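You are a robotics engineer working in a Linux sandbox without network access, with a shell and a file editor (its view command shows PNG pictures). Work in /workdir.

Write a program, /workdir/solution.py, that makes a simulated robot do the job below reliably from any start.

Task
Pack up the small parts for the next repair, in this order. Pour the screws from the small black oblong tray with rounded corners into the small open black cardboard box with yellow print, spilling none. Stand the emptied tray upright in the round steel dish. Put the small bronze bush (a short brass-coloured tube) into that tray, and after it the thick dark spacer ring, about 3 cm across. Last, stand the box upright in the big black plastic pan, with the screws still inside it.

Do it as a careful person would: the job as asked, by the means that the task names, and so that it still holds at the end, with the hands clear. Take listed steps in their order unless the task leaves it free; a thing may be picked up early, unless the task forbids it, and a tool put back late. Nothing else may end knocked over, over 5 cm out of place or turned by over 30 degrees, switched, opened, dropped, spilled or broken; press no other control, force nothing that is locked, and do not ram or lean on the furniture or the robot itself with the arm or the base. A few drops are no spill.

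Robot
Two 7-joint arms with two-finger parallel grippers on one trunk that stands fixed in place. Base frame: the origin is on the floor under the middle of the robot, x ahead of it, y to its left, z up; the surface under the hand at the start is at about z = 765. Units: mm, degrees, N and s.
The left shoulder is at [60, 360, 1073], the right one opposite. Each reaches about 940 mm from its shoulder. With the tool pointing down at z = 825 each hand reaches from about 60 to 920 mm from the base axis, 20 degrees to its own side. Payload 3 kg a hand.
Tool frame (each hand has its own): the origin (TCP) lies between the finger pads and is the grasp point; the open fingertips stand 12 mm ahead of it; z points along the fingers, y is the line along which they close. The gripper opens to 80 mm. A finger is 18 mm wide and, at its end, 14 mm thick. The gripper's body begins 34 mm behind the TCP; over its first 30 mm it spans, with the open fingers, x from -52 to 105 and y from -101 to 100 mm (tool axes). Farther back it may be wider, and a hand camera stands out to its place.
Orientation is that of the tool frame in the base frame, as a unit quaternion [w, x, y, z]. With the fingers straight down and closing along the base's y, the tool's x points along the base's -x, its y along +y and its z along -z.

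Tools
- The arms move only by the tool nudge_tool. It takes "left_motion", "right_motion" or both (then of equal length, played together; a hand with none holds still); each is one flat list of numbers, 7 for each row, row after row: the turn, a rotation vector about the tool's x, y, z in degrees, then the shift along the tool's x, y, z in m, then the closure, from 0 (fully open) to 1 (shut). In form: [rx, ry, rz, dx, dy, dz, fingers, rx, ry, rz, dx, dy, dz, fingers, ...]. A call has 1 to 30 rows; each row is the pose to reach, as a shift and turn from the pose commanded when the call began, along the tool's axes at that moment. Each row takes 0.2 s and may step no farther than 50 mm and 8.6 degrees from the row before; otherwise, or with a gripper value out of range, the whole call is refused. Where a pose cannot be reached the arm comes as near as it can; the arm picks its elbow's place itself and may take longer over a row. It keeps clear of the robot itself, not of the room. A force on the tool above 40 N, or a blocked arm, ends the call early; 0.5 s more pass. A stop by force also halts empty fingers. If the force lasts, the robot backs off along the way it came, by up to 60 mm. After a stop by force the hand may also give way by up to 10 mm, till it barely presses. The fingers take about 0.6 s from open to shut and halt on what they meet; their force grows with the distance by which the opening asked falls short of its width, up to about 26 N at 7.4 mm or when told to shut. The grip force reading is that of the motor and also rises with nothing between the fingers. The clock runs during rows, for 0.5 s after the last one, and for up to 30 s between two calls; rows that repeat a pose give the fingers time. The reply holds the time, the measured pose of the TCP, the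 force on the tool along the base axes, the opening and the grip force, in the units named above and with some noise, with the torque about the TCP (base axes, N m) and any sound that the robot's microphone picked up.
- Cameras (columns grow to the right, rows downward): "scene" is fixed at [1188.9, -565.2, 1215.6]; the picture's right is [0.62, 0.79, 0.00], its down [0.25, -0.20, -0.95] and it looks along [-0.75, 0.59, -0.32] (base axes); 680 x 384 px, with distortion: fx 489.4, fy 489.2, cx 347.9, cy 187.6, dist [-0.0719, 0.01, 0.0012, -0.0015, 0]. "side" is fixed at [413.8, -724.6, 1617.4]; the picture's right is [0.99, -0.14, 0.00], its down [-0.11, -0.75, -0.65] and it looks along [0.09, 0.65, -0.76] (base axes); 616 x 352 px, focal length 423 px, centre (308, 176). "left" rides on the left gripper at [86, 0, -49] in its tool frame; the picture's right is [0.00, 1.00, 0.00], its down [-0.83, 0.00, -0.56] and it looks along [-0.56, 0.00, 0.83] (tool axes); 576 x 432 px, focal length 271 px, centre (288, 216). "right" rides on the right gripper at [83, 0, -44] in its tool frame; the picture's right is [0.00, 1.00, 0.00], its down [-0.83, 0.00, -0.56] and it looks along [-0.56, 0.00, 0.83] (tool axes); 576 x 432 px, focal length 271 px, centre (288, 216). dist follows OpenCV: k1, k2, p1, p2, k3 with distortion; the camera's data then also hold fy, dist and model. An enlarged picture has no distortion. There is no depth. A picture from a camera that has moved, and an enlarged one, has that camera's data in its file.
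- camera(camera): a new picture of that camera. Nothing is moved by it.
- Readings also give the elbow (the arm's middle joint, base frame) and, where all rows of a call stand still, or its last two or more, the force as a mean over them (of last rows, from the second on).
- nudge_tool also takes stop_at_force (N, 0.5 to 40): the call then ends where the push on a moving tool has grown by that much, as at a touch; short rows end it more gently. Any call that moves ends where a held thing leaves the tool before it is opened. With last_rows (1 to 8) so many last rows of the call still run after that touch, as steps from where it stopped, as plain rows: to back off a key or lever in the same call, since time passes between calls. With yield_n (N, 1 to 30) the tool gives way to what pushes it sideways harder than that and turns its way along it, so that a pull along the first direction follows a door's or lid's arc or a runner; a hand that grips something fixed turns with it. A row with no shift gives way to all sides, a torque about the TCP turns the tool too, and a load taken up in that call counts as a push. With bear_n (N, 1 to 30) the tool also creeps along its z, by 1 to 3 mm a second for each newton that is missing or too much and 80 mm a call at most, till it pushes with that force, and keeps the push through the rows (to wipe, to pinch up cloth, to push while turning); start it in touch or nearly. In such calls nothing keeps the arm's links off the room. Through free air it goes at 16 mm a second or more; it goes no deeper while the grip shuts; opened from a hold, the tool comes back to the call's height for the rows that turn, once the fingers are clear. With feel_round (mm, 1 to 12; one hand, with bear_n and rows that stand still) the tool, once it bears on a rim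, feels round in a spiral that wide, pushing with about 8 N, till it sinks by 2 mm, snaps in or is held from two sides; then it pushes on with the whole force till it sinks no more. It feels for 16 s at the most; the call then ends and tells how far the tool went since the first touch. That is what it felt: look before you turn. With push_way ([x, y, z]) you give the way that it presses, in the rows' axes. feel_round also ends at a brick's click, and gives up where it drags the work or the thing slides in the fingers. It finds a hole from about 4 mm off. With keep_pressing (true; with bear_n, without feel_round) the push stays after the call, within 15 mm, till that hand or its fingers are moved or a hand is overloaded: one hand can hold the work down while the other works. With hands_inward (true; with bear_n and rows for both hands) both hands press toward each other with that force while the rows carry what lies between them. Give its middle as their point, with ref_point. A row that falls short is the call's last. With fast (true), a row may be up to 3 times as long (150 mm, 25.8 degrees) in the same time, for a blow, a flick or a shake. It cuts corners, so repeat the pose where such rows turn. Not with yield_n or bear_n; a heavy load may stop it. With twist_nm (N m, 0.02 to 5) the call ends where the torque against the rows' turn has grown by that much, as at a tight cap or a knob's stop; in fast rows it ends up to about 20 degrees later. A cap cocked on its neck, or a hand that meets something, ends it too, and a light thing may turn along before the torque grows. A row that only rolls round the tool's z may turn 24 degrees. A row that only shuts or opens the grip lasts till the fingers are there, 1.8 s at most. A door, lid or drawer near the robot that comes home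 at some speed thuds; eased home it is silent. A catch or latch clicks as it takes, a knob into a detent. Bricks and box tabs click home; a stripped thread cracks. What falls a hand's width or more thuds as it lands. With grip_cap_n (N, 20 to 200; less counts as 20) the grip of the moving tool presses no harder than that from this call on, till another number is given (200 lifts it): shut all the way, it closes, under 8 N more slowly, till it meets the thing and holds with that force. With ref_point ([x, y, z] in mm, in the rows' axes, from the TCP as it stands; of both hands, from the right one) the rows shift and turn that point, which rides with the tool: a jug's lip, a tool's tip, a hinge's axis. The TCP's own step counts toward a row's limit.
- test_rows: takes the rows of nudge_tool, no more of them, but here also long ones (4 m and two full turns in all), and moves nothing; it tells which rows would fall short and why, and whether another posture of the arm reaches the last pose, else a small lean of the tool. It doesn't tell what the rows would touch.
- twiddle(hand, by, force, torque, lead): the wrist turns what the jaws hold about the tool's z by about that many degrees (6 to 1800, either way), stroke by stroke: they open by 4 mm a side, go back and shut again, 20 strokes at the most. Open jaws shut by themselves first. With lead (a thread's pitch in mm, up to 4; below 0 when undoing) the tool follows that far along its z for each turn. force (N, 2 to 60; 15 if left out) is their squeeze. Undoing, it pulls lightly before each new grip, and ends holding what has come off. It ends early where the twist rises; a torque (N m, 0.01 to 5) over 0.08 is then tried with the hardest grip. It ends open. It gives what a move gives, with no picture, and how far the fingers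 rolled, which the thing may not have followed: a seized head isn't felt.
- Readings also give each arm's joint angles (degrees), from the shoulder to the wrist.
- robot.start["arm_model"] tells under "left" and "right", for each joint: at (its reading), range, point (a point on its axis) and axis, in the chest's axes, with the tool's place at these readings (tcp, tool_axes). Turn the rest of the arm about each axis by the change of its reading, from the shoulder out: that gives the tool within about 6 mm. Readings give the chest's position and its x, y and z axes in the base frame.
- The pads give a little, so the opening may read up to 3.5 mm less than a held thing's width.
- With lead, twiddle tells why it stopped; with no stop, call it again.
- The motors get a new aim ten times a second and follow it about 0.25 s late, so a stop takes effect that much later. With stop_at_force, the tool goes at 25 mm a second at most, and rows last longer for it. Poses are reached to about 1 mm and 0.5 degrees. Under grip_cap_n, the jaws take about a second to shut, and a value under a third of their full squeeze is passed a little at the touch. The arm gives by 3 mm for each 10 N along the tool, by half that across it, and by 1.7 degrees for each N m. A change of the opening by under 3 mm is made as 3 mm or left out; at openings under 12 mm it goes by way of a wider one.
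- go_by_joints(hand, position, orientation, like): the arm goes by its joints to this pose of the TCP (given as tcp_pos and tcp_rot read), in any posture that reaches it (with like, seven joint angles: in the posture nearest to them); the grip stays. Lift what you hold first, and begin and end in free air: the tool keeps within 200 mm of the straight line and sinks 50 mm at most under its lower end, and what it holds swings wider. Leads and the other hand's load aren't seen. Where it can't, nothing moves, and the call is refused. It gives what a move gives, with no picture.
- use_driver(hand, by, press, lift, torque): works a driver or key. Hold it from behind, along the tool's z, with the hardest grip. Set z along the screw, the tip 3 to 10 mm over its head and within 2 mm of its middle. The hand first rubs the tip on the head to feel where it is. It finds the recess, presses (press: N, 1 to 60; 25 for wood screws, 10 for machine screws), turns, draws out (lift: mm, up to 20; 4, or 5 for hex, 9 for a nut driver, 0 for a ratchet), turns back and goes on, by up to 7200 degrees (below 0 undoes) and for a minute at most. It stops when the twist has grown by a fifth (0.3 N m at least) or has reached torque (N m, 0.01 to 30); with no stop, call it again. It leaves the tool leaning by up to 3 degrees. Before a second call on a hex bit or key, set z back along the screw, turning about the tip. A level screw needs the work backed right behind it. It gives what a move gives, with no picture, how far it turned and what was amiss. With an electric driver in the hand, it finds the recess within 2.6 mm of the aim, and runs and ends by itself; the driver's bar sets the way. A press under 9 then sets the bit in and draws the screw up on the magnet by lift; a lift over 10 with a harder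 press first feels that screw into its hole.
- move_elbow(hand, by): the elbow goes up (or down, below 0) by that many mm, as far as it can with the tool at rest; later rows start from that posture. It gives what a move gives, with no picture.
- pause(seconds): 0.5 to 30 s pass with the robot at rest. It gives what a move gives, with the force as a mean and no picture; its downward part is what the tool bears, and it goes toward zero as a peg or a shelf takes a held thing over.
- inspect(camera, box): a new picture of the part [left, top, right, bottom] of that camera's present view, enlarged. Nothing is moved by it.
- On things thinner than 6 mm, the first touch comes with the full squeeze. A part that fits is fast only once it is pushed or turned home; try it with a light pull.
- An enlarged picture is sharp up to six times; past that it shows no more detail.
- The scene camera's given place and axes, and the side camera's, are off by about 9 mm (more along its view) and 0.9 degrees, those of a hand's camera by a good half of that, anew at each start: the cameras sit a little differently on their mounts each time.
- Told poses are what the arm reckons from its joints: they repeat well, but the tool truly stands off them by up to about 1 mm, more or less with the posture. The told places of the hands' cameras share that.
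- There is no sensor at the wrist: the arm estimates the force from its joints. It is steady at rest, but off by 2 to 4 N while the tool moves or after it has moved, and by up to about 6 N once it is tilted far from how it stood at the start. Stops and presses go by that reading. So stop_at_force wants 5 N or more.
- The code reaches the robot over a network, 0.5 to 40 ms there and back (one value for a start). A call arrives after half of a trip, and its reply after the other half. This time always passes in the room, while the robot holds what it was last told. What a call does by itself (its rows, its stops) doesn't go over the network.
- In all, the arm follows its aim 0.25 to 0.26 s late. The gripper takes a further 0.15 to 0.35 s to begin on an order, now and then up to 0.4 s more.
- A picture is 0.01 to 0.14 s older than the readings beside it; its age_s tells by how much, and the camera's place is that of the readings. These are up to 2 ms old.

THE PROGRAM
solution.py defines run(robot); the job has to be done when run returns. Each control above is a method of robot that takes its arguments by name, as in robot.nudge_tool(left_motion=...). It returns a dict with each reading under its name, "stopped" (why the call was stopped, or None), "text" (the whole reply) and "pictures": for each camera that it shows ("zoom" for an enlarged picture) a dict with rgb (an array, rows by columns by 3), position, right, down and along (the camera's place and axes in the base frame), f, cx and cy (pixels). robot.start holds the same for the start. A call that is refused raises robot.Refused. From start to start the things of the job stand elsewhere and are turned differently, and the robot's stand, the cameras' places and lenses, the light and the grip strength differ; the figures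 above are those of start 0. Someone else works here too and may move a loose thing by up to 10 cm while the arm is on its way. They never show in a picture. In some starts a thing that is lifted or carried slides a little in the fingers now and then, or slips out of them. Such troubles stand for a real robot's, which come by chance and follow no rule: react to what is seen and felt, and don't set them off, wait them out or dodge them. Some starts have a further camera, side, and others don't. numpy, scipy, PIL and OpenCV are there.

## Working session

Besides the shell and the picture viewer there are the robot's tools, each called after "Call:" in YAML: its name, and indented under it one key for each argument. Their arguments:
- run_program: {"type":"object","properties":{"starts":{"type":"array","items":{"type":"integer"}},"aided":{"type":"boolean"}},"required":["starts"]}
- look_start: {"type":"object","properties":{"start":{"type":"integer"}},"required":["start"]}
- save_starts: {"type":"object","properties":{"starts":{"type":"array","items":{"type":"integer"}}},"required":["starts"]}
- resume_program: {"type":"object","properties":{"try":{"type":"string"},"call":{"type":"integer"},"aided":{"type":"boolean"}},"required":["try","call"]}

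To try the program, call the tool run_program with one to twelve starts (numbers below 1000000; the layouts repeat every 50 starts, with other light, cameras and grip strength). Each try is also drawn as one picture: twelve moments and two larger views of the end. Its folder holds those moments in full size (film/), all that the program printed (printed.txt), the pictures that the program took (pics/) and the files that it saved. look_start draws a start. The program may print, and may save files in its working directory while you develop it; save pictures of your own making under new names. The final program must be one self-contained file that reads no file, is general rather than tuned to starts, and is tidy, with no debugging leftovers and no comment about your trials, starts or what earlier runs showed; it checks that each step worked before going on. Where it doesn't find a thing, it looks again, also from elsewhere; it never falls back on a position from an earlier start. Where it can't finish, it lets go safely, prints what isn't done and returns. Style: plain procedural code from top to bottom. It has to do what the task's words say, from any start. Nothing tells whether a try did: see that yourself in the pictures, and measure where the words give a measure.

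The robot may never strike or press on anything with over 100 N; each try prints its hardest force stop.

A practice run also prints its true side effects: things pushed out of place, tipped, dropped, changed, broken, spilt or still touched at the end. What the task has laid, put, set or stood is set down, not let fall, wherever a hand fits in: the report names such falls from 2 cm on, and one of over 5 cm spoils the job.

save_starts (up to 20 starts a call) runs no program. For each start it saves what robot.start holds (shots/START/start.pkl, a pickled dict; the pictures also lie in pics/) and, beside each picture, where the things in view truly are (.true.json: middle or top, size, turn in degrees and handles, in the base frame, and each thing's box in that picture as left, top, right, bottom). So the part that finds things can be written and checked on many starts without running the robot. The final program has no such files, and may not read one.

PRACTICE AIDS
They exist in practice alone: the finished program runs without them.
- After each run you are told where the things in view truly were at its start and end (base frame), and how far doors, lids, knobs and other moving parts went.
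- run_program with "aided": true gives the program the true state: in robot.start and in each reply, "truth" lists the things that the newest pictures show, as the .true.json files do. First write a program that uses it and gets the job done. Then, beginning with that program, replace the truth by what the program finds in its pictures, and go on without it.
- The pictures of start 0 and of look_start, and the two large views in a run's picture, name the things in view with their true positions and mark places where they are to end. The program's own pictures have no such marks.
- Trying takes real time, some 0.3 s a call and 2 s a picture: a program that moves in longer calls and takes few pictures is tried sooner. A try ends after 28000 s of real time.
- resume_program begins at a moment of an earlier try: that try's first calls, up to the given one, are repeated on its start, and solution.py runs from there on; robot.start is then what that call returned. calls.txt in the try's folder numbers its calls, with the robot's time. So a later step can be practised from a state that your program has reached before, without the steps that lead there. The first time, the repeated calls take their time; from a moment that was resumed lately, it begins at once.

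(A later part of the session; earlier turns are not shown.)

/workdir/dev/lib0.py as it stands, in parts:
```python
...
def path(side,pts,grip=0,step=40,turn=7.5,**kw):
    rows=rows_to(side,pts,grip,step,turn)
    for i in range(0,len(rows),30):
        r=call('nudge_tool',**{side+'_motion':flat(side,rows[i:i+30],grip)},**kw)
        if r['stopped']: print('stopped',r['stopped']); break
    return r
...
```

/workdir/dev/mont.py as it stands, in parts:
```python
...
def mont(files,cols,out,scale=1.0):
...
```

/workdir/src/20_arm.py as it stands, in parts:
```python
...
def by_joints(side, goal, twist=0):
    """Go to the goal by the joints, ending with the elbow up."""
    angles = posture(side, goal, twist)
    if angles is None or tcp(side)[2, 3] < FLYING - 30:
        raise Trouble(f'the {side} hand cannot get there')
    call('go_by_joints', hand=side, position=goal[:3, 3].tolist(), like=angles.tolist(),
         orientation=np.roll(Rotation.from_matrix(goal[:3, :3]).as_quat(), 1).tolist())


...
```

Call:
run_program:
  starts: [143,144,145,146,147,148,149,189,191,178,192,164]

```text
start 143: the program ran to its end; ended at 278 s after 153 calls; force stops 0; side effects: none; picture: runs/032_start143/film.png
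truly, at the start (base frame, mm): screw tray middle [850.0, 24.0, 776.0], turned -28.0 degrees; box of wood screws middle [405.0, -130.0, 786.0], turned -90.0 degrees; screw middle [825.0, 42.0, 772.0], turned 76.0 degrees; screw middle [858.0, 30.0, 772.0], turned 146.0 degrees; steel parts dish middle [427.0, 29.0, 781.0], turned 98.0 degrees; bronze bush middle [394.0, 164.0, 769.0], turned -101.0 degrees; spacer ring middle [423.0, 380.0, 766.0], turned 25.0 degrees; drain pan middle [353.0, -297.0, 789.0], turned 6.0 degrees; compressor shaft middle [576.0, 254.0, 878.0], turned to -0.0 degrees (shut 0.0, open 360.0); compressor middle [580.0, 261.0, 820.0], turned -90.0 degrees; socket wrench middle [534.0, 150.0, 768.0], turned 4.0 degrees; screwdriver middle [670.0, -151.0, 778.0], turned 17.0 degrees; long nose pliers middle [695.0, -191.0, 770.0], turned 14.0 degrees; long nose pliers handle middle [682.0, -178.0, 770.0], turned to 0.0 degrees (shut 0.0, open 32.0); cold chisel middle [629.0, 183.0, 770.0], turned 1.0 degrees; club hammer middle [669.0, -244.0, 780.0], turned 6.0 degrees
truly, at the end (base frame, mm): screw tray middle [430.0, 27.0, 785.0], turned 100.0 degrees; box of wood screws middle [355.0, -297.0, 790.0], turned -174.0 degrees; screw middle [376.0, -301.0, 770.0], turned -43.0 degrees; screw middle [349.0, -317.0, 770.0], turned -69.0 degrees; screw middle [366.0, -313.0, 770.0], turned -48.0 degrees; screw middle [356.0, -321.0, 770.0], turned -82.0 degrees; steel parts dish middle [427.0, 29.0, 781.0], turned 98.0 degrees; bronze bush middle [424.0, 60.0, 787.0], turned -171.0 degrees; spacer ring middle [433.0, 18.0, 784.0], turned 34.0 degrees; drain pan middle [353.0, -297.0, 789.0], turned 6.0 degrees
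truly, parts that move: compressor shaft turns from 0 (shut) to 360 (open) degrees: -0 at the start, -0 to -0 on the way, -0 at the end; long nose pliers handle turns from 0 (shut) to 32 (open) degrees: 0 at the start, 0 to 0 on the way, 0 at the end; puller left jaw turns from -8 (shut) to 30 (open) degrees: -0 at the start, -0 to 0.3 on the way, 0.3 at the end; puller tip slides from -50 (shut) to 20 (open) mm: -0 at the start, -0 to -0 on the way, 0 at the end; puller right jaw turns from -8 (shut) to 30 (open) degrees: -0 at the start, -0 to 0.2 on the way, 0.2 at the end; puller screw turns from 0 (shut) to 360 (open) degrees: -0 at the start, -0 to -0 on the way, 0 at the end; straight circlip pliers handle turns from 0 (shut) to 32 (open) degrees: 0 at the start, 0 to 0 on the way, 0 at the end
The job is done.

start 144: the program ran to its end; ended at 358 s after 196 calls; force stops 0; side effects: none; picture: runs/032_start144/film.png
truly, at the start (base frame, mm): screw tray middle [850.0, 24.0, 776.0], turned -28.0 degrees; box of wood screws middle [267.0, -175.0, 786.0], turned -79.0 degrees; screw middle [838.0, 22.0, 772.0], turned -4.0 degrees; screw middle [858.0, 30.0, 772.0], turned 146.0 degrees; screw middle [874.0, 9.0, 772.0], turned 46.0 degrees; steel parts dish middle [298.0, 91.0, 781.0], turned -6.0 degrees; bronze bush middle [311.0, -54.0, 769.0], turned -5.0 degrees; spacer ring middle [385.0, 374.0, 766.0], turned 19.0 degrees; drain pan middle [312.0, -496.0, 789.0], turned -88.0 degrees; compressor shaft middle [576.0, 254.0, 878.0], turned to -0.0 degrees (shut 0.0, open 360.0); compressor middle [580.0, 261.0, 820.0], turned -90.0 degrees; cold chisel middle [629.0, 184.0, 770.0], turned 1.0 degrees; short socket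 middle [715.0, 161.0, 776.0], turned 5.0 degrees; 8 mm spanner middle [661.0, 124.0, 767.0], turned 147.0 degrees; hook pick middle [597.0, 119.0, 769.0], turned -32.0 degrees; socket wrench middle [534.0, 150.0, 768.0], turned 4.0 degrees
truly, at the end (base frame, mm): screw tray middle [297.0, 91.0, 785.0], turned -20.0 degrees; box of wood screws middle [311.0, -494.0, 790.0], turned -73.0 degrees; steel parts dish middle [298.0, 91.0, 781.0], turned -6.0 degrees; bronze bush middle [329.0, 77.0, 787.0], turned -53.0 degrees; spacer ring middle [288.0, 94.0, 784.0], turned -132.0 degrees; drain pan middle [312.0, -496.0, 789.0], turned -88.0 degrees
truly, parts that move: compressor shaft turns from 0 (shut) to 360 (open) degrees: -0 at the start, -0 to -0 on the way, -0 at the end; puller left jaw turns from -8 (shut) to 30 (open) degrees: -0 at the start, -0.4 to -0 on the way, -0.4 at the end; straight circlip pliers handle turns from 0 (shut) to 32 (open) degrees: 0 at the start, 0 to 0 on the way, 0 at the end; long nose pliers handle turns from 0 (shut) to 32 (open) degrees: 0 at the start, 0 to 0 on the way, 0 at the end; puller tip slides from -50 (shut) to 20 (open) mm: -0 at the start, -0 to -0 on the way, 0 at the end; puller right jaw turns from -8 (shut) to 30 (open) degrees: -0 at the start, -0.1 to -0 on the way, -0.1 at the end; puller screw turns from 0 (shut) to 360 (open) degrees: -0 at the start, -0 to -0 on the way, -0 at the end
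Trouble: the tray has slipped out of the fingers.
The job is done.

start 145: the program ran to its end; ended at 319 s after 173 calls; force stops 0; side effects: none; picture: runs/032_start145/film.png
truly, at the start (base frame, mm): screw tray middle [850.0, 124.0, 776.0], turned -28.0 degrees; box of wood screws middle [385.0, -77.0, 786.0], turned 66.0 degrees; screw middle [838.0, 122.0, 772.0], turned -4.0 degrees; screw middle [874.0, 109.0, 772.0], turned 46.0 degrees; steel parts dish middle [327.0, 143.0, 781.0], turned -20.0 degrees; bronze bush middle [245.0, -30.0, 769.0], turned 6.0 degrees; spacer ring middle [311.0, 272.0, 766.0], turned 93.0 degrees; drain pan middle [438.0, -372.0, 789.0], turned 91.0 degrees; compressor shaft middle [576.0, 354.0, 878.0], turned to -0.0 degrees (shut 0.0, open 360.0); compressor middle [580.0, 361.0, 820.0], turned -90.0 degrees; cold chisel middle [629.0, 284.0, 770.0], turned 1.0 degrees; short socket middle [715.0, 261.0, 776.0], turned 5.0 degrees; 8 mm spanner middle [661.0, 224.0, 767.0], turned 147.0 degrees; hook pick middle [597.0, 219.0, 769.0], turned -32.0 degrees; socket wrench middle [534.0, 250.0, 768.0], turned 4.0 degrees; circlip middle [752.0, 253.0, 766.0], turned -150.0 degrees
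truly, at the end (base frame, mm): screw tray middle [327.0, 141.0, 785.0], turned 100.0 degrees; box of wood screws middle [437.0, -371.0, 790.0], turned -90.0 degrees; screw middle [462.0, -351.0, 770.0], turned -50.0 degrees; screw middle [462.0, -393.0, 770.0], turned 53.0 degrees; screw middle [453.0, -363.0, 770.0], turned -6.0 degrees; screw middle [455.0, -384.0, 770.0], turned -48.0 degrees; steel parts dish middle [327.0, 143.0, 781.0], turned -20.0 degrees; bronze bush middle [322.0, 175.0, 787.0], turned -2.0 degrees; spacer ring middle [329.0, 132.0, 784.0], turned 43.0 degrees; drain pan middle [438.0, -372.0, 789.0], turned 91.0 degrees
truly, parts that move: compressor shaft turns from 0 (shut) to 360 (open) degrees: -0 at the start, -0 to -0 on the way, -0 at the end; puller left jaw turns from -8 (shut) to 30 (open) degrees: -0 at the start, -0 to -0 on the way, -0 at the end; puller tip slides from -50 (shut) to 20 (open) mm: -0 at the start, -0 to -0 on the way, -0 at the end; puller screw turns from 0 (shut) to 360 (open) degrees: -0 at the start, -0 to -0 on the way, -0 at the end; puller right jaw turns from -8 (shut) to 30 (open) degrees: -0 at the start, -0 to -0 on the way, -0 at the end; long nose pliers handle turns from 0 (shut) to 32 (open) degrees: 0 at the start, 0 to 0 on the way, 0 at the end; pulley bearing turns from 0 (shut) to 360 (open) degrees: -0 at the start, -0 to -0 on the way, -0 at the end; straight circlip pliers handle turns from 0 (shut) to 32 (open) degrees: 0 at the start, 0 to 0 on the way, 0 at the end
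The job is done.

start 146: the program ran to its end; ended at 460 s after 254 calls; force stops 0; side effects: none; picture: runs/032_start146/film.png
truly, at the start (base frame, mm): screw tray middle [850.0, 24.0, 776.0], turned -28.0 degrees; box of wood screws middle [321.0, -131.0, 786.0], turned 157.0 degrees; steel parts dish middle [303.0, 158.0, 781.0], turned -120.0 degrees; bronze bush middle [456.0, -8.0, 769.0], turned -128.0 degrees; spacer ring middle [361.0, 373.0, 766.0], turned 172.0 degrees; drain pan middle [341.0, -433.0, 789.0], turned -149.0 degrees; compressor shaft middle [576.0, 254.0, 878.0], turned to -0.0 degrees (shut 0.0, open 360.0); compressor middle [580.0, 261.0, 820.0], turned -90.0 degrees; screwdriver middle [670.0, -151.0, 778.0], turned 17.0 degrees; cold chisel middle [629.0, 183.0, 770.0], turned 1.0 degrees; socket wrench middle [534.0, 150.0, 768.0], turned 4.0 degrees; short socket middle [715.0, 161.0, 776.0], turned 5.0 degrees; clutch plate middle [744.0, 286.0, 775.0], turned -80.0 degrees; 8 mm spanner middle [661.0, 124.0, 767.0], turned 147.0 degrees; hook pick middle [597.0, 119.0, 769.0], turned -32.0 degrees; long nose pliers handle middle [682.0, -178.0, 770.0], turned to 0.0 degrees (shut 0.0, open 32.0)
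truly, at the end (base frame, mm): screw tray middle [304.0, 156.0, 785.0], turned 122.0 degrees; box of wood screws middle [359.0, -423.0, 790.0], turned -150.0 degrees; steel parts dish middle [303.0, 158.0, 781.0], turned -120.0 degrees; bronze bush middle [288.0, 186.0, 787.0], turned 178.0 degrees; spacer ring middle [310.0, 149.0, 784.0], turned -137.0 degrees; drain pan middle [341.0, -433.0, 789.0], turned -149.0 degrees
truly, parts that move: compressor shaft turns from 0 (shut) to 360 (open) degrees: -0 at the start, -0 to -0 on the way, -0 at the end; long nose pliers handle turns from 0 (shut) to 32 (open) degrees: 0 at the start, 0 to 0 on the way, 0 at the end; puller left jaw turns from -8 (shut) to 30 (open) degrees: -0 at the start, -0 to 0.1 on the way, 0.1 at the end; straight circlip pliers handle turns from 0 (shut) to 32 (open) degrees: 0 at the start, 0 to 0 on the way, 0 at the end; puller tip slides from -50 (shut) to 20 (open) mm: -0 at the start, -0 to -0 on the way, -0 at the end; puller right jaw turns from -8 (shut) to 30 (open) degrees: -0 at the start, -0 to -0 on the way, 0 at the end; puller screw turns from 0 (shut) to 360 (open) degrees: -0 at the start, -0 to -0 on the way, -0 at the end; second case latch turns from 0 (shut) to 100 (open) degrees: -0 at the start, -0 to -0 on the way, -0 at the end
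Trouble: the tray has slipped out of the fingers.
Trouble: the fingers did not close on the tray.
Trouble: the fingers did not close on the tray.
Trouble: the fingers did not close on the tray.
The job is done.

start 147: the program ran to its end; ended at 275 s after 155 calls; force stops 0; side effects: none; picture: runs/032_start147/film.png
truly, at the start (base frame, mm): screw tray middle [900.0, 74.0, 776.0], turned -28.0 degrees; box of wood screws middle [470.0, -56.0, 786.0], turned -83.0 degrees; screw middle [875.0, 92.0, 772.0], turned 76.0 degrees; screw middle [908.0, 80.0, 772.0], turned 146.0 degrees; steel parts dish middle [342.0, 165.0, 781.0], turned -20.0 degrees; bronze bush middle [410.0, 41.0, 769.0], turned -64.0 degrees; spacer ring middle [297.0, 464.0, 766.0], turned -62.0 degrees; drain pan middle [413.0, -373.0, 789.0], turned -26.0 degrees; compressor shaft middle [626.0, 304.0, 878.0], turned to -0.0 degrees (shut 0.0, open 360.0); compressor middle [630.0, 311.0, 820.0], turned -90.0 degrees; socket wrench middle [584.0, 200.0, 768.0], turned 4.0 degrees; cold chisel middle [679.0, 233.0, 770.0], turned 1.0 degrees; screwdriver middle [720.0, -101.0, 778.0], turned 17.0 degrees; hook pick middle [647.0, 169.0, 769.0], turned -32.0 degrees; 8 mm spanner middle [711.0, 174.0, 767.0], turned 147.0 degrees; short socket middle [765.0, 211.0, 776.0], turned 5.0 degrees
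truly, at the end (base frame, mm): screw tray middle [342.0, 164.0, 785.0], turned 80.0 degrees; box of wood screws middle [415.0, -373.0, 790.0], turned 154.0 degrees; steel parts dish middle [342.0, 165.0, 781.0], turned -20.0 degrees; bronze bush middle [338.0, 130.0, 787.0], turned -44.0 degrees; spacer ring middle [345.0, 172.0, 784.0], turned -90.0 degrees; drain pan middle [413.0, -373.0, 789.0], turned -26.0 degrees
truly, parts that move: compressor shaft turns from 0 (shut) to 360 (open) degrees: -0 at the start, -0 to -0 on the way, -0 at the end; puller left jaw turns from -8 (shut) to 30 (open) degrees: -0 at the start, -0 to 0.3 on the way, 0.3 at the end; long nose pliers handle turns from 0 (shut) to 32 (open) degrees: 0 at the start, 0 to 0 on the way, 0 at the end; pulley bearing turns from 0 (shut) to 360 (open) degrees: -0 at the start, -0 to -0 on the way, -0 at the end; puller right jaw turns from -8 (shut) to 30 (open) degrees: -0 at the start, -0 to 0.1 on the way, 0.1 at the end; puller tip slides from -50 (shut) to 20 (open) mm: -0 at the start, -0 to -0 on the way, -0 at the end; puller screw turns from 0 (shut) to 360 (open) degrees: -0 at the start, -0 to -0 on the way, -0 at the end; straight circlip pliers handle turns from 0 (shut) to 32 (open) degrees: 0 at the start, 0 to 0 on the way, 0 at the end
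The job is done.

start 148: the program ran to its end; ended at 309 s after 174 calls; force stops 0; side effects: none; picture: runs/032_start148/film.png
truly, at the start (base frame, mm): screw tray middle [850.0, 124.0, 776.0], turned -28.0 degrees; box of wood screws middle [419.0, -167.0, 786.0], turned 76.0 degrees; screw middle [838.0, 122.0, 772.0], turned -4.0 degrees; screw middle [874.0, 109.0, 772.0], turned 46.0 degrees; steel parts dish middle [352.0, 208.0, 781.0], turned 35.0 degrees; bronze bush middle [222.0, -40.0, 769.0], turned 68.0 degrees; spacer ring middle [294.0, 394.0, 766.0], turned 84.0 degrees; drain pan middle [430.0, -407.0, 789.0], turned 14.0 degrees; screwdriver middle [670.0, -51.0, 778.0], turned 17.0 degrees; compressor shaft middle [576.0, 354.0, 878.0], turned to -0.0 degrees (shut 0.0, open 360.0); long nose pliers middle [695.0, -91.0, 770.0], turned 14.0 degrees; long nose pliers handle middle [682.0, -78.0, 770.0], turned to 0.0 degrees (shut 0.0, open 32.0); club hammer middle [669.0, -144.0, 780.0], turned 6.0 degrees; deep socket middle [642.0, 55.0, 773.0], turned -129.0 degrees; compressor middle [580.0, 361.0, 820.0], turned -90.0 degrees; extension bar middle [614.0, 94.0, 770.0], turned -164.0 degrees
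truly, at the end (base frame, mm): screw tray middle [351.0, 208.0, 785.0], turned 160.0 degrees; box of wood screws middle [428.0, -407.0, 790.0], turned 14.0 degrees; screw middle [417.0, -393.0, 770.0], turned 122.0 degrees; screw middle [435.0, -400.0, 770.0], turned 124.0 degrees; screw middle [414.0, -405.0, 770.0], turned 105.0 degrees; screw middle [458.0, -383.0, 770.0], turned -109.0 degrees; steel parts dish middle [352.0, 208.0, 781.0], turned 35.0 degrees; bronze bush middle [318.0, 220.0, 787.0], turned 82.0 degrees; spacer ring middle [358.0, 207.0, 784.0], turned -166.0 degrees; drain pan middle [430.0, -407.0, 789.0], turned 14.0 degrees
truly, parts that move: compressor shaft turns from 0 (shut) to 360 (open) degrees: -0 at the start, -0 to -0 on the way, -0 at the end; long nose pliers handle turns from 0 (shut) to 32 (open) degrees: 0 at the start, 0 to 0 on the way, 0 at the end; puller left jaw turns from -8 (shut) to 30 (open) degrees: -0 at the start, -0 to -0 on the way, -0 at the end; puller tip slides from -50 (shut) to 20 (open) mm: -0 at the start, -0 to -0 on the way, -0 at the end; puller screw turns from 0 (shut) to 360 (open) degrees: -0 at the start, -0 to -0 on the way, -0 at the end; puller right jaw turns from -8 (shut) to 30 (open) degrees: -0 at the start, -0 to -0 on the way, -0 at the end; pulley bearing turns from 0 (shut) to 360 (open) degrees: -0 at the start, -0 to -0 on the way, -0 at the end; straight circlip pliers handle turns from 0 (shut) to 32 (open) degrees: 0 at the start, 0 to 0 on the way, 0 at the end
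The job is done.

start 149: the program ran to its end; ended at 1175 s after 636 calls; force stops 0; side effects: none; picture: runs/032_start149/film.png
truly, at the start (base frame, mm): screw tray middle [900.0, 124.0, 776.0], turned -28.0 degrees; box of wood screws middle [487.0, -48.0, 786.0], turned 3.0 degrees; screw middle [888.0, 122.0, 772.0], turned -4.0 degrees; screw middle [924.0, 109.0, 772.0], turned 46.0 degrees; steel parts dish middle [361.0, 354.0, 781.0], turned -129.0 degrees; bronze bush middle [280.0, 108.0, 769.0], turned 125.0 degrees; spacer ring middle [465.0, 549.0, 766.0], turned 47.0 degrees; drain pan middle [508.0, -382.0, 789.0], turned 32.0 degrees; compressor shaft middle [626.0, 354.0, 878.0], turned to -0.0 degrees (shut 0.0, open 360.0); screwdriver middle [720.0, -51.0, 778.0], turned 17.0 degrees; compressor middle [630.0, 361.0, 820.0], turned -90.0 degrees; long nose pliers handle middle [732.0, -78.0, 770.0], turned to 0.0 degrees (shut 0.0, open 32.0); long nose pliers middle [745.0, -91.0, 770.0], turned 14.0 degrees; deep socket middle [692.0, 56.0, 773.0], turned -129.0 degrees; extension bar middle [664.0, 94.0, 770.0], turned -164.0 degrees; socket wrench middle [584.0, 250.0, 768.0], turned 4.0 degrees
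truly, at the end (base frame, mm): screw tray middle [356.0, 352.0, 785.0], turned -179.0 degrees; box of wood screws middle [487.0, -48.0, 786.0], turned 3.0 degrees; steel parts dish middle [359.0, 354.0, 781.0], turned -130.0 degrees; bronze bush middle [329.0, 350.0, 787.0], turned -55.0 degrees; spacer ring middle [360.0, 40.0, 766.0], turned 123.0 degrees; drain pan middle [508.0, -382.0, 789.0], turned 32.0 degrees
truly, parts that move: compressor shaft turns from 0 (shut) to 360 (open) degrees: -0 at the start, -0 to -0 on the way, -0 at the end; long nose pliers handle turns from 0 (shut) to 32 (open) degrees: 0 at the start, 0 to 0 on the way, 0 at the end; puller tip slides from -50 (shut) to 20 (open) mm: -0 at the start, -0 to -0 on the way, -0 at the end; puller left jaw turns from -8 (shut) to 30 (open) degrees: -0 at the start, -0 to -0 on the way, 0 at the end; puller right jaw turns from -8 (shut) to 30 (open) degrees: -0 at the start, -0 to -0 on the way, 0 at the end; puller screw turns from 0 (shut) to 360 (open) degrees: -0 at the start, -0 to -0 on the way, -0 at the end; pulley bearing turns from 0 (shut) to 360 (open) degrees: -0 at the start, -0 to -0 on the way, -0 at the end; straight circlip pliers handle turns from 0 (shut) to 32 (open) degrees: 0 at the start, 0 to 0 on the way, 0 at the end
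Trouble: the tray has slipped out of the fingers.
Trouble: the ring did not come to stand where it should.
Trouble: the ring did not come to stand where it should.
Trouble: the ring did not come to stand where it should.
Trouble: the ring did not come to stand where it should.
Trouble: the ring did not come to stand where it should.
Trouble: the ring did not come to stand where it should.
Trouble: the ring did not come to stand where it should.
Trouble: the ring did not come to stand where it should.
Trouble: the ring did not come to stand where it should.
Trouble: the ring did not come to stand where it should.
Not done: put the ring into the tray; stand the box in the pan.

start 189: the program ran to its end; ended at 257 s after 149 calls; force stops 0; side effects: none; picture: runs/032_start189/film.png
truly, at the start (base frame, mm): screw tray middle [850.0, 24.0, 776.0], turned -28.0 degrees; box of wood screws middle [405.0, -82.0, 786.0], turned 1.0 degrees; screw middle [838.0, 22.0, 772.0], turned -4.0 degrees; screw middle [858.0, 30.0, 772.0], turned 146.0 degrees; screw middle [874.0, 9.0, 772.0], turned 46.0 degrees; steel parts dish middle [298.0, 113.0, 781.0], turned 98.0 degrees; bronze bush middle [337.0, -1.0, 769.0], turned 113.0 degrees; spacer ring middle [273.0, 301.0, 766.0], turned 132.0 degrees; drain pan middle [305.0, -450.0, 789.0], turned 40.0 degrees; compressor shaft middle [576.0, 254.0, 878.0], turned to -0.0 degrees (shut 0.0, open 360.0); compressor middle [580.0, 261.0, 820.0], turned -90.0 degrees; cold chisel middle [629.0, 183.0, 770.0], turned 1.0 degrees; socket wrench middle [534.0, 150.0, 768.0], turned 4.0 degrees; hook pick middle [597.0, 119.0, 769.0], turned -32.0 degrees; 8 mm spanner middle [661.0, 124.0,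 767.0], turned 147.0 degrees; short socket middle [715.0, 161.0, 776.0], turned 5.0 degrees
truly, at the end (base frame, mm): screw tray middle [297.0, 113.0, 785.0], turned -20.0 degrees; box of wood screws middle [322.0, -436.0, 790.0], turned 39.0 degrees; steel parts dish middle [298.0, 113.0, 781.0], turned 98.0 degrees; bronze bush middle [330.0, 102.0, 787.0], turned 102.0 degrees; spacer ring middle [289.0, 118.0, 784.0], turned -178.0 degrees; drain pan middle [305.0, -450.0, 789.0], turned 40.0 degrees
truly, parts that move: compressor shaft turns from 0 (shut) to 360 (open) degrees: -0 at the start, -0 to -0 on the way, -0 at the end; puller left jaw turns from -8 (shut) to 30 (open) degrees: -0 at the start, -0 to -0 on the way, 0 at the end; straight circlip pliers handle turns from 0 (shut) to 32 (open) degrees: 0 at the start, 0 to 0 on the way, 0 at the end; long nose pliers handle turns from 0 (shut) to 32 (open) degrees: 0 at the start, 0 to 0 on the way, 0 at the end; puller tip slides from -50 (shut) to 20 (open) mm: -0 at the start, -0 to -0 on the way, -0 at the end; puller right jaw turns from -8 (shut) to 30 (open) degrees: -0 at the start, -0 to -0 on the way, 0 at the end; puller screw turns from 0 (shut) to 360 (open) degrees: -0 at the start, -0 to -0 on the way, -0 at the end
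The job is done.

start 191: the program ran to its end; ended at 306 s after 175 calls; force stops 0; side effects: none; picture: runs/032_start191/film.png
truly, at the start (base frame, mm): screw tray middle [850.0, 74.0, 776.0], turned -28.0 degrees; box of wood screws middle [386.0, -159.0, 786.0], turned -161.0 degrees; screw middle [825.0, 92.0, 772.0], turned 76.0 degrees; screw middle [838.0, 72.0, 772.0], turned -4.0 degrees; screw middle [858.0, 80.0, 772.0], turned 146.0 degrees; steel parts dish middle [419.0, 6.0, 781.0], turned -86.0 degrees; bronze bush middle [307.0, -76.0, 769.0], turned 41.0 degrees; spacer ring middle [301.0, 305.0, 766.0], turned 2.0 degrees; drain pan middle [377.0, -358.0, 789.0], turned 90.0 degrees; compressor shaft middle [576.0, 304.0, 878.0], turned to -0.0 degrees (shut 0.0, open 360.0); compressor middle [580.0, 311.0, 820.0], turned -90.0 degrees; cold chisel middle [629.0, 233.0, 770.0], turned 1.0 degrees; short socket middle [715.0, 211.0, 776.0], turned 5.0 degrees; 8 mm spanner middle [661.0, 174.0, 767.0], turned 147.0 degrees; hook pick middle [597.0, 169.0, 769.0], turned -32.0 degrees; clutch plate middle [744.0, 336.0, 775.0], turned -80.0 degrees
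truly, at the end (base frame, mm): screw tray middle [418.0, 4.0, 785.0], turned 39.0 degrees; box of wood screws middle [377.0, -357.0, 790.0], turned -90.0 degrees; screw middle [399.0, -336.0, 770.0], turned 45.0 degrees; screw middle [398.0, -361.0, 770.0], turned -36.0 degrees; screw middle [398.0, -352.0, 770.0], turned -36.0 degrees; screw middle [371.0, -384.0, 770.0], turned -162.0 degrees; steel parts dish middle [419.0, 6.0, 781.0], turned -86.0 degrees; bronze bush middle [446.0, 25.0, 787.0], turned 165.0 degrees; spacer ring middle [412.0, -3.0, 784.0], turned -29.0 degrees; drain pan middle [377.0, -358.0, 789.0], turned 90.0 degrees
truly, parts that move: compressor shaft turns from 0 (shut) to 360 (open) degrees: -0 at the start, -0 to -0 on the way, -0 at the end; puller left jaw turns from -8 (shut) to 30 (open) degrees: -0 at the start, -0.3 to -0 on the way, -0.3 at the end; puller tip slides from -50 (shut) to 20 (open) mm: -0 at the start, -0 to -0 on the way, 0 at the end; long nose pliers handle turns from 0 (shut) to 32 (open) degrees: 0 at the start, 0 to 0 on the way, 0 at the end; puller right jaw turns from -8 (shut) to 30 (open) degrees: -0 at the start, -0.2 to -0 on the way, -0.2 at the end; pulley bearing turns from 0 (shut) to 360 (open) degrees: -0 at the start, -0 to -0 on the way, -0 at the end; puller screw turns from 0 (shut) to 360 (open) degrees: -0 at the start, -0 to -0 on the way, 0 at the end; straight circlip pliers handle turns from 0 (shut) to 32 (open) degrees: 0 at the start, 0 to 0 on the way, 0 at the end
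The job is done.

start 178: the program ran to its end; ended at 277 s after 154 calls; force stops 0; side effects: none; picture: runs/032_start178/film.png
truly, at the start (base frame, mm): screw tray middle [900.0, 74.0, 776.0], turned -28.0 degrees; box of wood screws middle [454.0, -53.0, 786.0], turned -144.0 degrees; screw middle [875.0, 92.0, 772.0], turned 76.0 degrees; screw middle [888.0, 72.0, 772.0], turned -4.0 degrees; screw middle [908.0, 80.0, 772.0], turned 146.0 degrees; screw middle [924.0, 59.0, 772.0], turned 46.0 degrees; steel parts dish middle [365.0, 299.0, 781.0], turned -52.0 degrees; bronze bush middle [266.0, -152.0, 769.0], turned -155.0 degrees; spacer ring middle [508.0, 379.0, 766.0], turned 35.0 degrees; drain pan middle [348.0, -313.0, 789.0], turned 73.0 degrees; compressor shaft middle [626.0, 304.0, 878.0], turned to -0.0 degrees (shut 0.0, open 360.0); compressor middle [630.0, 311.0, 820.0], turned -90.0 degrees; cold chisel middle [679.0, 233.0, 770.0], turned 1.0 degrees; socket wrench middle [584.0, 200.0, 768.0], turned 4.0 degrees; hook pick middle [647.0, 169.0, 769.0], turned -32.0 degrees; 8 mm spanner middle [711.0, 174.0, 767.0], turned 147.0 degrees
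truly, at the end (base frame, mm): screw tray middle [369.0, 295.0, 785.0], turned 122.0 degrees; box of wood screws middle [347.0, -318.0, 790.0], turned 72.0 degrees; screw middle [370.0, -336.0, 770.0], turned -96.0 degrees; screw middle [363.0, -353.0, 770.0], turned -75.0 degrees; screw middle [356.0, -322.0, 770.0], turned -28.0 degrees; screw middle [352.0, -354.0, 770.0], turned -84.0 degrees; steel parts dish middle [365.0, 299.0, 781.0], turned -52.0 degrees; bronze bush middle [385.0, 264.0, 787.0], turned 82.0 degrees; spacer ring middle [365.0, 303.0, 784.0], turned -34.0 degrees; drain pan middle [348.0, -313.0, 789.0], turned 73.0 degrees
truly, parts that move: compressor shaft turns from 0 (shut) to 360 (open) degrees: -0 at the start, -0 to -0 on the way, -0 at the end; puller left jaw turns from -8 (shut) to 30 (open) degrees: -0 at the start, -0 to -0 on the way, 0 at the end; long nose pliers handle turns from 0 (shut) to 32 (open) degrees: 0 at the start, 0 to 0 on the way, 0 at the end; pulley bearing turns from 0 (shut) to 360 (open) degrees: -0 at the start, -0 to -0 on the way, -0 at the end; puller right jaw turns from -8 (shut) to 30 (open) degrees: -0 at the start, -0 to 0.1 on the way, 0.1 at the end; puller tip slides from -50 (shut) to 20 (open) mm: -0 at the start, -0 to -0 on the way, -0 at the end; puller screw turns from 0 (shut) to 360 (open) degrees: -0 at the start, -0 to -0 on the way, -0 at the end; straight circlip pliers handle turns from 0 (shut) to 32 (open) degrees: 0 at the start, 0 to 0 on the way, 0 at the end
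The job is done.

start 192: the program ran to its end; ended at 303 s after 173 calls; force stops 0; side effects: none; picture: runs/032_start192/film.png
truly, at the start (base frame, mm): screw tray middle [900.0, 74.0, 776.0], turned -28.0 degrees; box of wood screws middle [398.0, -224.0, 786.0], turned -118.0 degrees; screw middle [908.0, 80.0, 772.0], turned 146.0 degrees; steel parts dish middle [384.0, 172.0, 781.0], turned 86.0 degrees; bronze bush middle [481.0, -118.0, 769.0], turned 147.0 degrees; spacer ring middle [409.0, 313.0, 766.0], turned 66.0 degrees; drain pan middle [345.0, -431.0, 789.0], turned 11.0 degrees; compressor shaft middle [626.0, 304.0, 878.0], turned to -0.0 degrees (shut 0.0, open 360.0); compressor middle [630.0, 311.0, 820.0], turned -90.0 degrees; socket wrench middle [584.0, 200.0, 768.0], turned 4.0 degrees; hook pick middle [647.0, 169.0, 769.0], turned -32.0 degrees; screwdriver middle [720.0, -101.0, 778.0], turned 17.0 degrees; cold chisel middle [679.0, 233.0, 770.0], turned 1.0 degrees; long nose pliers middle [745.0, -141.0, 770.0], turned 14.0 degrees; long nose pliers handle middle [732.0, -128.0, 770.0], turned to 0.0 degrees (shut 0.0, open 32.0); club hammer middle [719.0, -194.0, 780.0], turned 6.0 degrees
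truly, at the end (base frame, mm): screw tray middle [385.0, 170.0, 785.0], turned 120.0 degrees; box of wood screws middle [367.0, -428.0, 790.0], turned -169.0 degrees; steel parts dish middle [384.0, 172.0, 781.0], turned 86.0 degrees; bronze bush middle [370.0, 201.0, 787.0], turned 176.0 degrees; spacer ring middle [391.0, 163.0, 784.0], turned -5.0 degrees; drain pan middle [345.0, -431.0, 789.0], turned 11.0 degrees
truly, parts that move: compressor shaft turns from 0 (shut) to 360 (open) degrees: -0 at the start, -0 to -0 on the way, -0 at the end; long nose pliers handle turns from 0 (shut) to 32 (open) degrees: 0 at the start, 0 to 0 on the way, 0 at the end; puller left jaw turns from -8 (shut) to 30 (open) degrees: -0 at the start, -0 to 0.1 on the way, 0.1 at the end; puller tip slides from -50 (shut) to 20 (open) mm: -0 at the start, -0 to -0 on the way, 0 at the end; pulley bearing turns from 0 (shut) to 360 (open) degrees: -0 at the start, -0 to -0 on the way, -0 at the end; puller right jaw turns from -8 (shut) to 30 (open) degrees: -0 at the start, -0.1 to -0 on the way, -0.1 at the end; puller screw turns from 0 (shut) to 360 (open) degrees: -0 at the start, -0 to -0 on the way, 0 at the end; straight circlip pliers handle turns from 0 (shut) to 32 (open) degrees: 0 at the start, 0 to 0 on the way, 0 at the end
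The job is done.

start 164: the program ran to its end; ended at 363 s after 203 calls; force stops 0; side effects: none; picture: runs/032_start164/film.png
truly, at the start (base frame, mm): screw tray middle [900.0, -26.0, 776.0], turned -28.0 degrees; box of wood screws middle [306.0, -164.0, 786.0], turned 24.0 degrees; screw middle [888.0, -28.0, 772.0], turned -4.0 degrees; screw middle [924.0, -41.0, 772.0], turned 46.0 degrees; steel parts dish middle [418.0, 250.0, 781.0], turned 169.0 degrees; bronze bush middle [423.0, -45.0, 769.0], turned 143.0 degrees; spacer ring middle [279.0, 226.0, 766.0], turned 99.0 degrees; drain pan middle [425.0, -488.0, 789.0], turned -8.0 degrees; compressor shaft middle [626.0, 204.0, 878.0], turned to -0.0 degrees (shut 0.0, open 360.0); compressor middle [630.0, 211.0, 820.0], turned -90.0 degrees; socket wrench middle [584.0, 100.0, 768.0], turned 4.0 degrees; cold chisel middle [679.0, 134.0, 770.0], turned 1.0 degrees; hook pick middle [647.0, 69.0, 769.0], turned -32.0 degrees; 8 mm spanner middle [711.0, 74.0, 767.0], turned 147.0 degrees; short socket middle [765.0, 111.0, 776.0], turned 5.0 degrees
truly, at the end (base frame, mm): screw tray middle [420.0, 254.0, 785.0], turned 80.0 degrees; box of wood screws middle [423.0, -487.0, 790.0], turned -9.0 degrees; screw middle [416.0, -465.0, 770.0], turned 142.0 degrees; screw middle [419.0, -458.0, 774.0], turned 42.0 degrees; screw middle [429.0, -461.0, 772.0], turned 147.0 degrees; steel parts dish middle [418.0, 250.0, 781.0], turned 169.0 degrees; bronze bush middle [427.0, 288.0, 787.0], turned -152.0 degrees; spacer ring middle [417.0, 246.0, 784.0], turned 89.0 degrees; drain pan middle [425.0, -488.0, 789.0], turned -9.0 degrees
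truly, parts that move: compressor shaft turns from 0 (shut) to 360 (open) degrees: -0 at the start, -0 to -0 on the way, -0 at the end; long nose pliers handle turns from 0 (shut) to 32 (open) degrees: 0 at the start, 0 to 0 on the way, 0 at the end; puller tip slides from -50 (shut) to 20 (open) mm: -0 at the start, -0 to -0 on the way, 0 at the end; puller right jaw turns from -8 (shut) to 30 (open) degrees: -0 at the start, -0 to -0 on the way, -0 at the end; puller left jaw turns from -8 (shut) to 30 (open) degrees: -0 at the start, -0 to 0.2 on the way, 0.1 at the end; puller screw turns from 0 (shut) to 360 (open) degrees: -0 at the start, -0 to -0 on the way, 0 at the end; straight circlip pliers handle turns from 0 (shut) to 32 (open) degrees: 0 at the start, 0 to 0 on the way, 0 at the end
Trouble: the box has slipped out of the fingers.
Trouble: the tray has slipped out of the fingers.
The job is done.
```

```bash
cd /workdir; ls runs/032_start149/pics | grep png | tr '\n' ' ' | cut -c200-1100; echo; for s in 144 146 149 164; do echo "== $s"; grep -n -B3 pause runs/032_start$s/calls.txt | awk -F'[:-]' '{print $2}' | head -24 | tr '\n' ';' | sed 's/nudge_tool/n/g; s/ s / /g'; echo; done
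```

```text
030_right.png 032_right.png 035_right.png 037_right.png 039_right.png 042_right.png 044_right.png 051_left.png 053_left.png 064_left.png 066_left.png 074_left.png 081_left.png 088_left.png 090_left.png 093_left.png 099_right.png 101_right.png 112_right.png 120_right.png 127_left.png 136_left.png 142_left.png 144_left.png 153_left.png 178_left.png 184_left.png 192_left.png 199_right.png 201_right.png 211_right.png 236_right.png 242_left.png 251_left.png 257_right.png 259_right.png 269_right.png 292_right.png 299_left.png 307_left.png 314_right.png 316_right.png 325_right.png 350_right.png 356_left.png 364_left.png 371_right.png 373_right.png 383_right.png 407_right.png 413_left.png 421_left.png 428_right.png 430_right.png 440_right.png 463_right.png 469_left.png 478_left.png 484_right.png 486_right.png 495_right.png 517_right.png 524_left.png 532_left.png 538_right.png 540_right.png 550_ri

== 144
52 94.3 n;53 95.3 n;54 98.4 n;55 100.0 pause;;69 125.6 n;70 127.1 n;71 128.7 n;72 130.2 pause;;108 205.8 camera;109 207.8 n;110 211.2 n;111 212.7 pause;;131 248.2 camera;132 250.5 n;133 253.5 n;134 255.0 pause;;164 305.8 camera;165 308.0 n;166 311.2 n;167 312.7 pause;
== 146
52 91.1 n;53 92.0 n;54 95.2 n;55 96.7 pause;;70 121.7 n;71 122.8 n;72 123.9 n;73 125.4 pause;;167 320.2 camera;168 321.7 n;169 324.5 n;170 326.0 pause;;190 358.3 camera;191 360.4 n;192 363.0 n;193 364.5 pause;;221 405.8 camera;222 408.0 n;223 411.1 n;224 412.6 pause;
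== 149
67 128.8 camera;68 130.7 n;69 133.2 n;70 134.8 pause;;93 196.0 camera;94 198.6 n;95 201.4 n;96 203.0 pause;;106 220.2 camera;107 223.2 n;108 225.8 n;109 227.4 pause;110 229.9 n;111 231.4 pause;;129 264.2 camera;130 266.5 n;131 268.1 n;132 269.6 pause;133 270.8 n;134 271.9 n;135 273.5 n;
== 164
51 90.2 test_rows;52 92.5 n;53 93.6 n;54 95.2 pause;;86 158.0 test_rows;87 159.5 test_rows;88 163.8 n;89 165.4 pause;;115 214.6 camera;116 216.9 n;117 220.0 n;118 221.5 pause;;138 257.2 camera;139 259.5 n;140 262.5 n;141 264.1 pause;;171 311.4 camera;172 313.5 n;173 316.5 n;174 318.1 pause;
```

View /workdir/runs/032_start149/film.png

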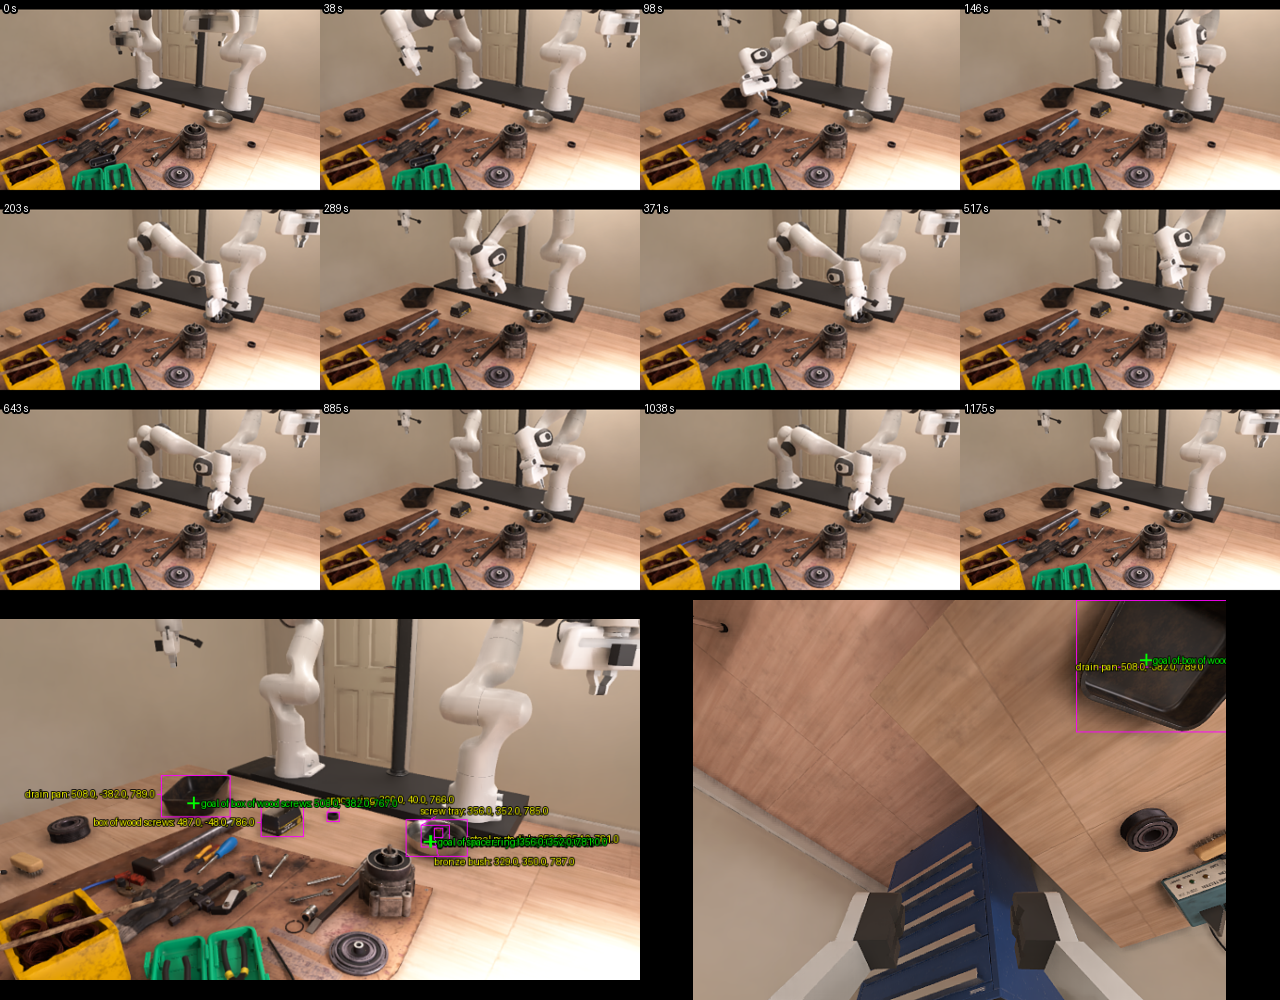

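```bash
cd /workdir && sed -n '125,200p' runs/032_start149/calls.txt | tr '\n' ';' | sed 's/nudge_tool/n/g; s/ s / /g; s/go_by_joints/J/g'; python - <<'E'
import sys,glob,cv2,numpy as np
sys.path.insert(0,'dev'); from mont import mont
ims=[]
for n in ('093_left','120_right','127_left','136_left','153_left','178_left','184_left','192_left','211_right','236_right','242_left','251_left'):
    im=cv2.imread('runs/032_start149/pics/%s.png'%n).astype(np.float32)[90:420,110:466]
    im=np.uint8(255*np.clip(im/255,0,1)**.6); cv2.putText(im,n,(5,20),0,.7,(0,255,255),2); ims.append(im)
mont(ims,4,'/tmp/b.png')
E
```

```text
125 258.9 n;126 260.3 n;127 260.4 test_rows;128 264.2 n;129 264.2 camera;130 266.5 n;131 268.1 n;132 269.6 pause;133 270.8 n;134 271.9 n;135 273.5 n;136 275.0 pause;137 276.2 n;138 277.1 n;139 278.8 n;140 280.3 pause;141 281.3 n;142 282.6 n;143 284.3 test_rows;144 289.2 n;145 291.0 n;146 291.9 n;147 295.0 n;148 296.5 pause;149 298.1 n;150 299.4 n;151 300.6 n;152 300.6 camera;153 302.6 n;154 303.7 n;155 306.3 J;156 307.6 n;157 307.6 camera;158 309.8 n;159 312.4 n;160 314.0 pause;161 315.9 n;162 317.4 pause;163 318.1 n;164 319.9 n;165 319.9 camera;166 330.2 n;167 332.8 J;168 334.4 n;169 336.6 J;170 337.9 n;171 338.0 camera;172 339.5 n;173 339.5 camera;174 340.6 n;175 343.3 n;176 344.9 n;177 346.0 n;178 347.4 n;179 347.5 test_rows;180 352.4 n;181 356.6 n;182 356.6 camera;183 358.6 n;184 360.6 n;185 362.1 pause;186 363.1 n;187 364.1 n;188 365.9 n;189 367.5 pause;190 368.4 n;191 369.4 n;192 371.4 n;193 372.9 pause;194 374.1 n;195 375.4 n;196 377.0 test_rows;197 381.9 n;198 383.6 n;199 384.7 n;200 387.1 n;
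```

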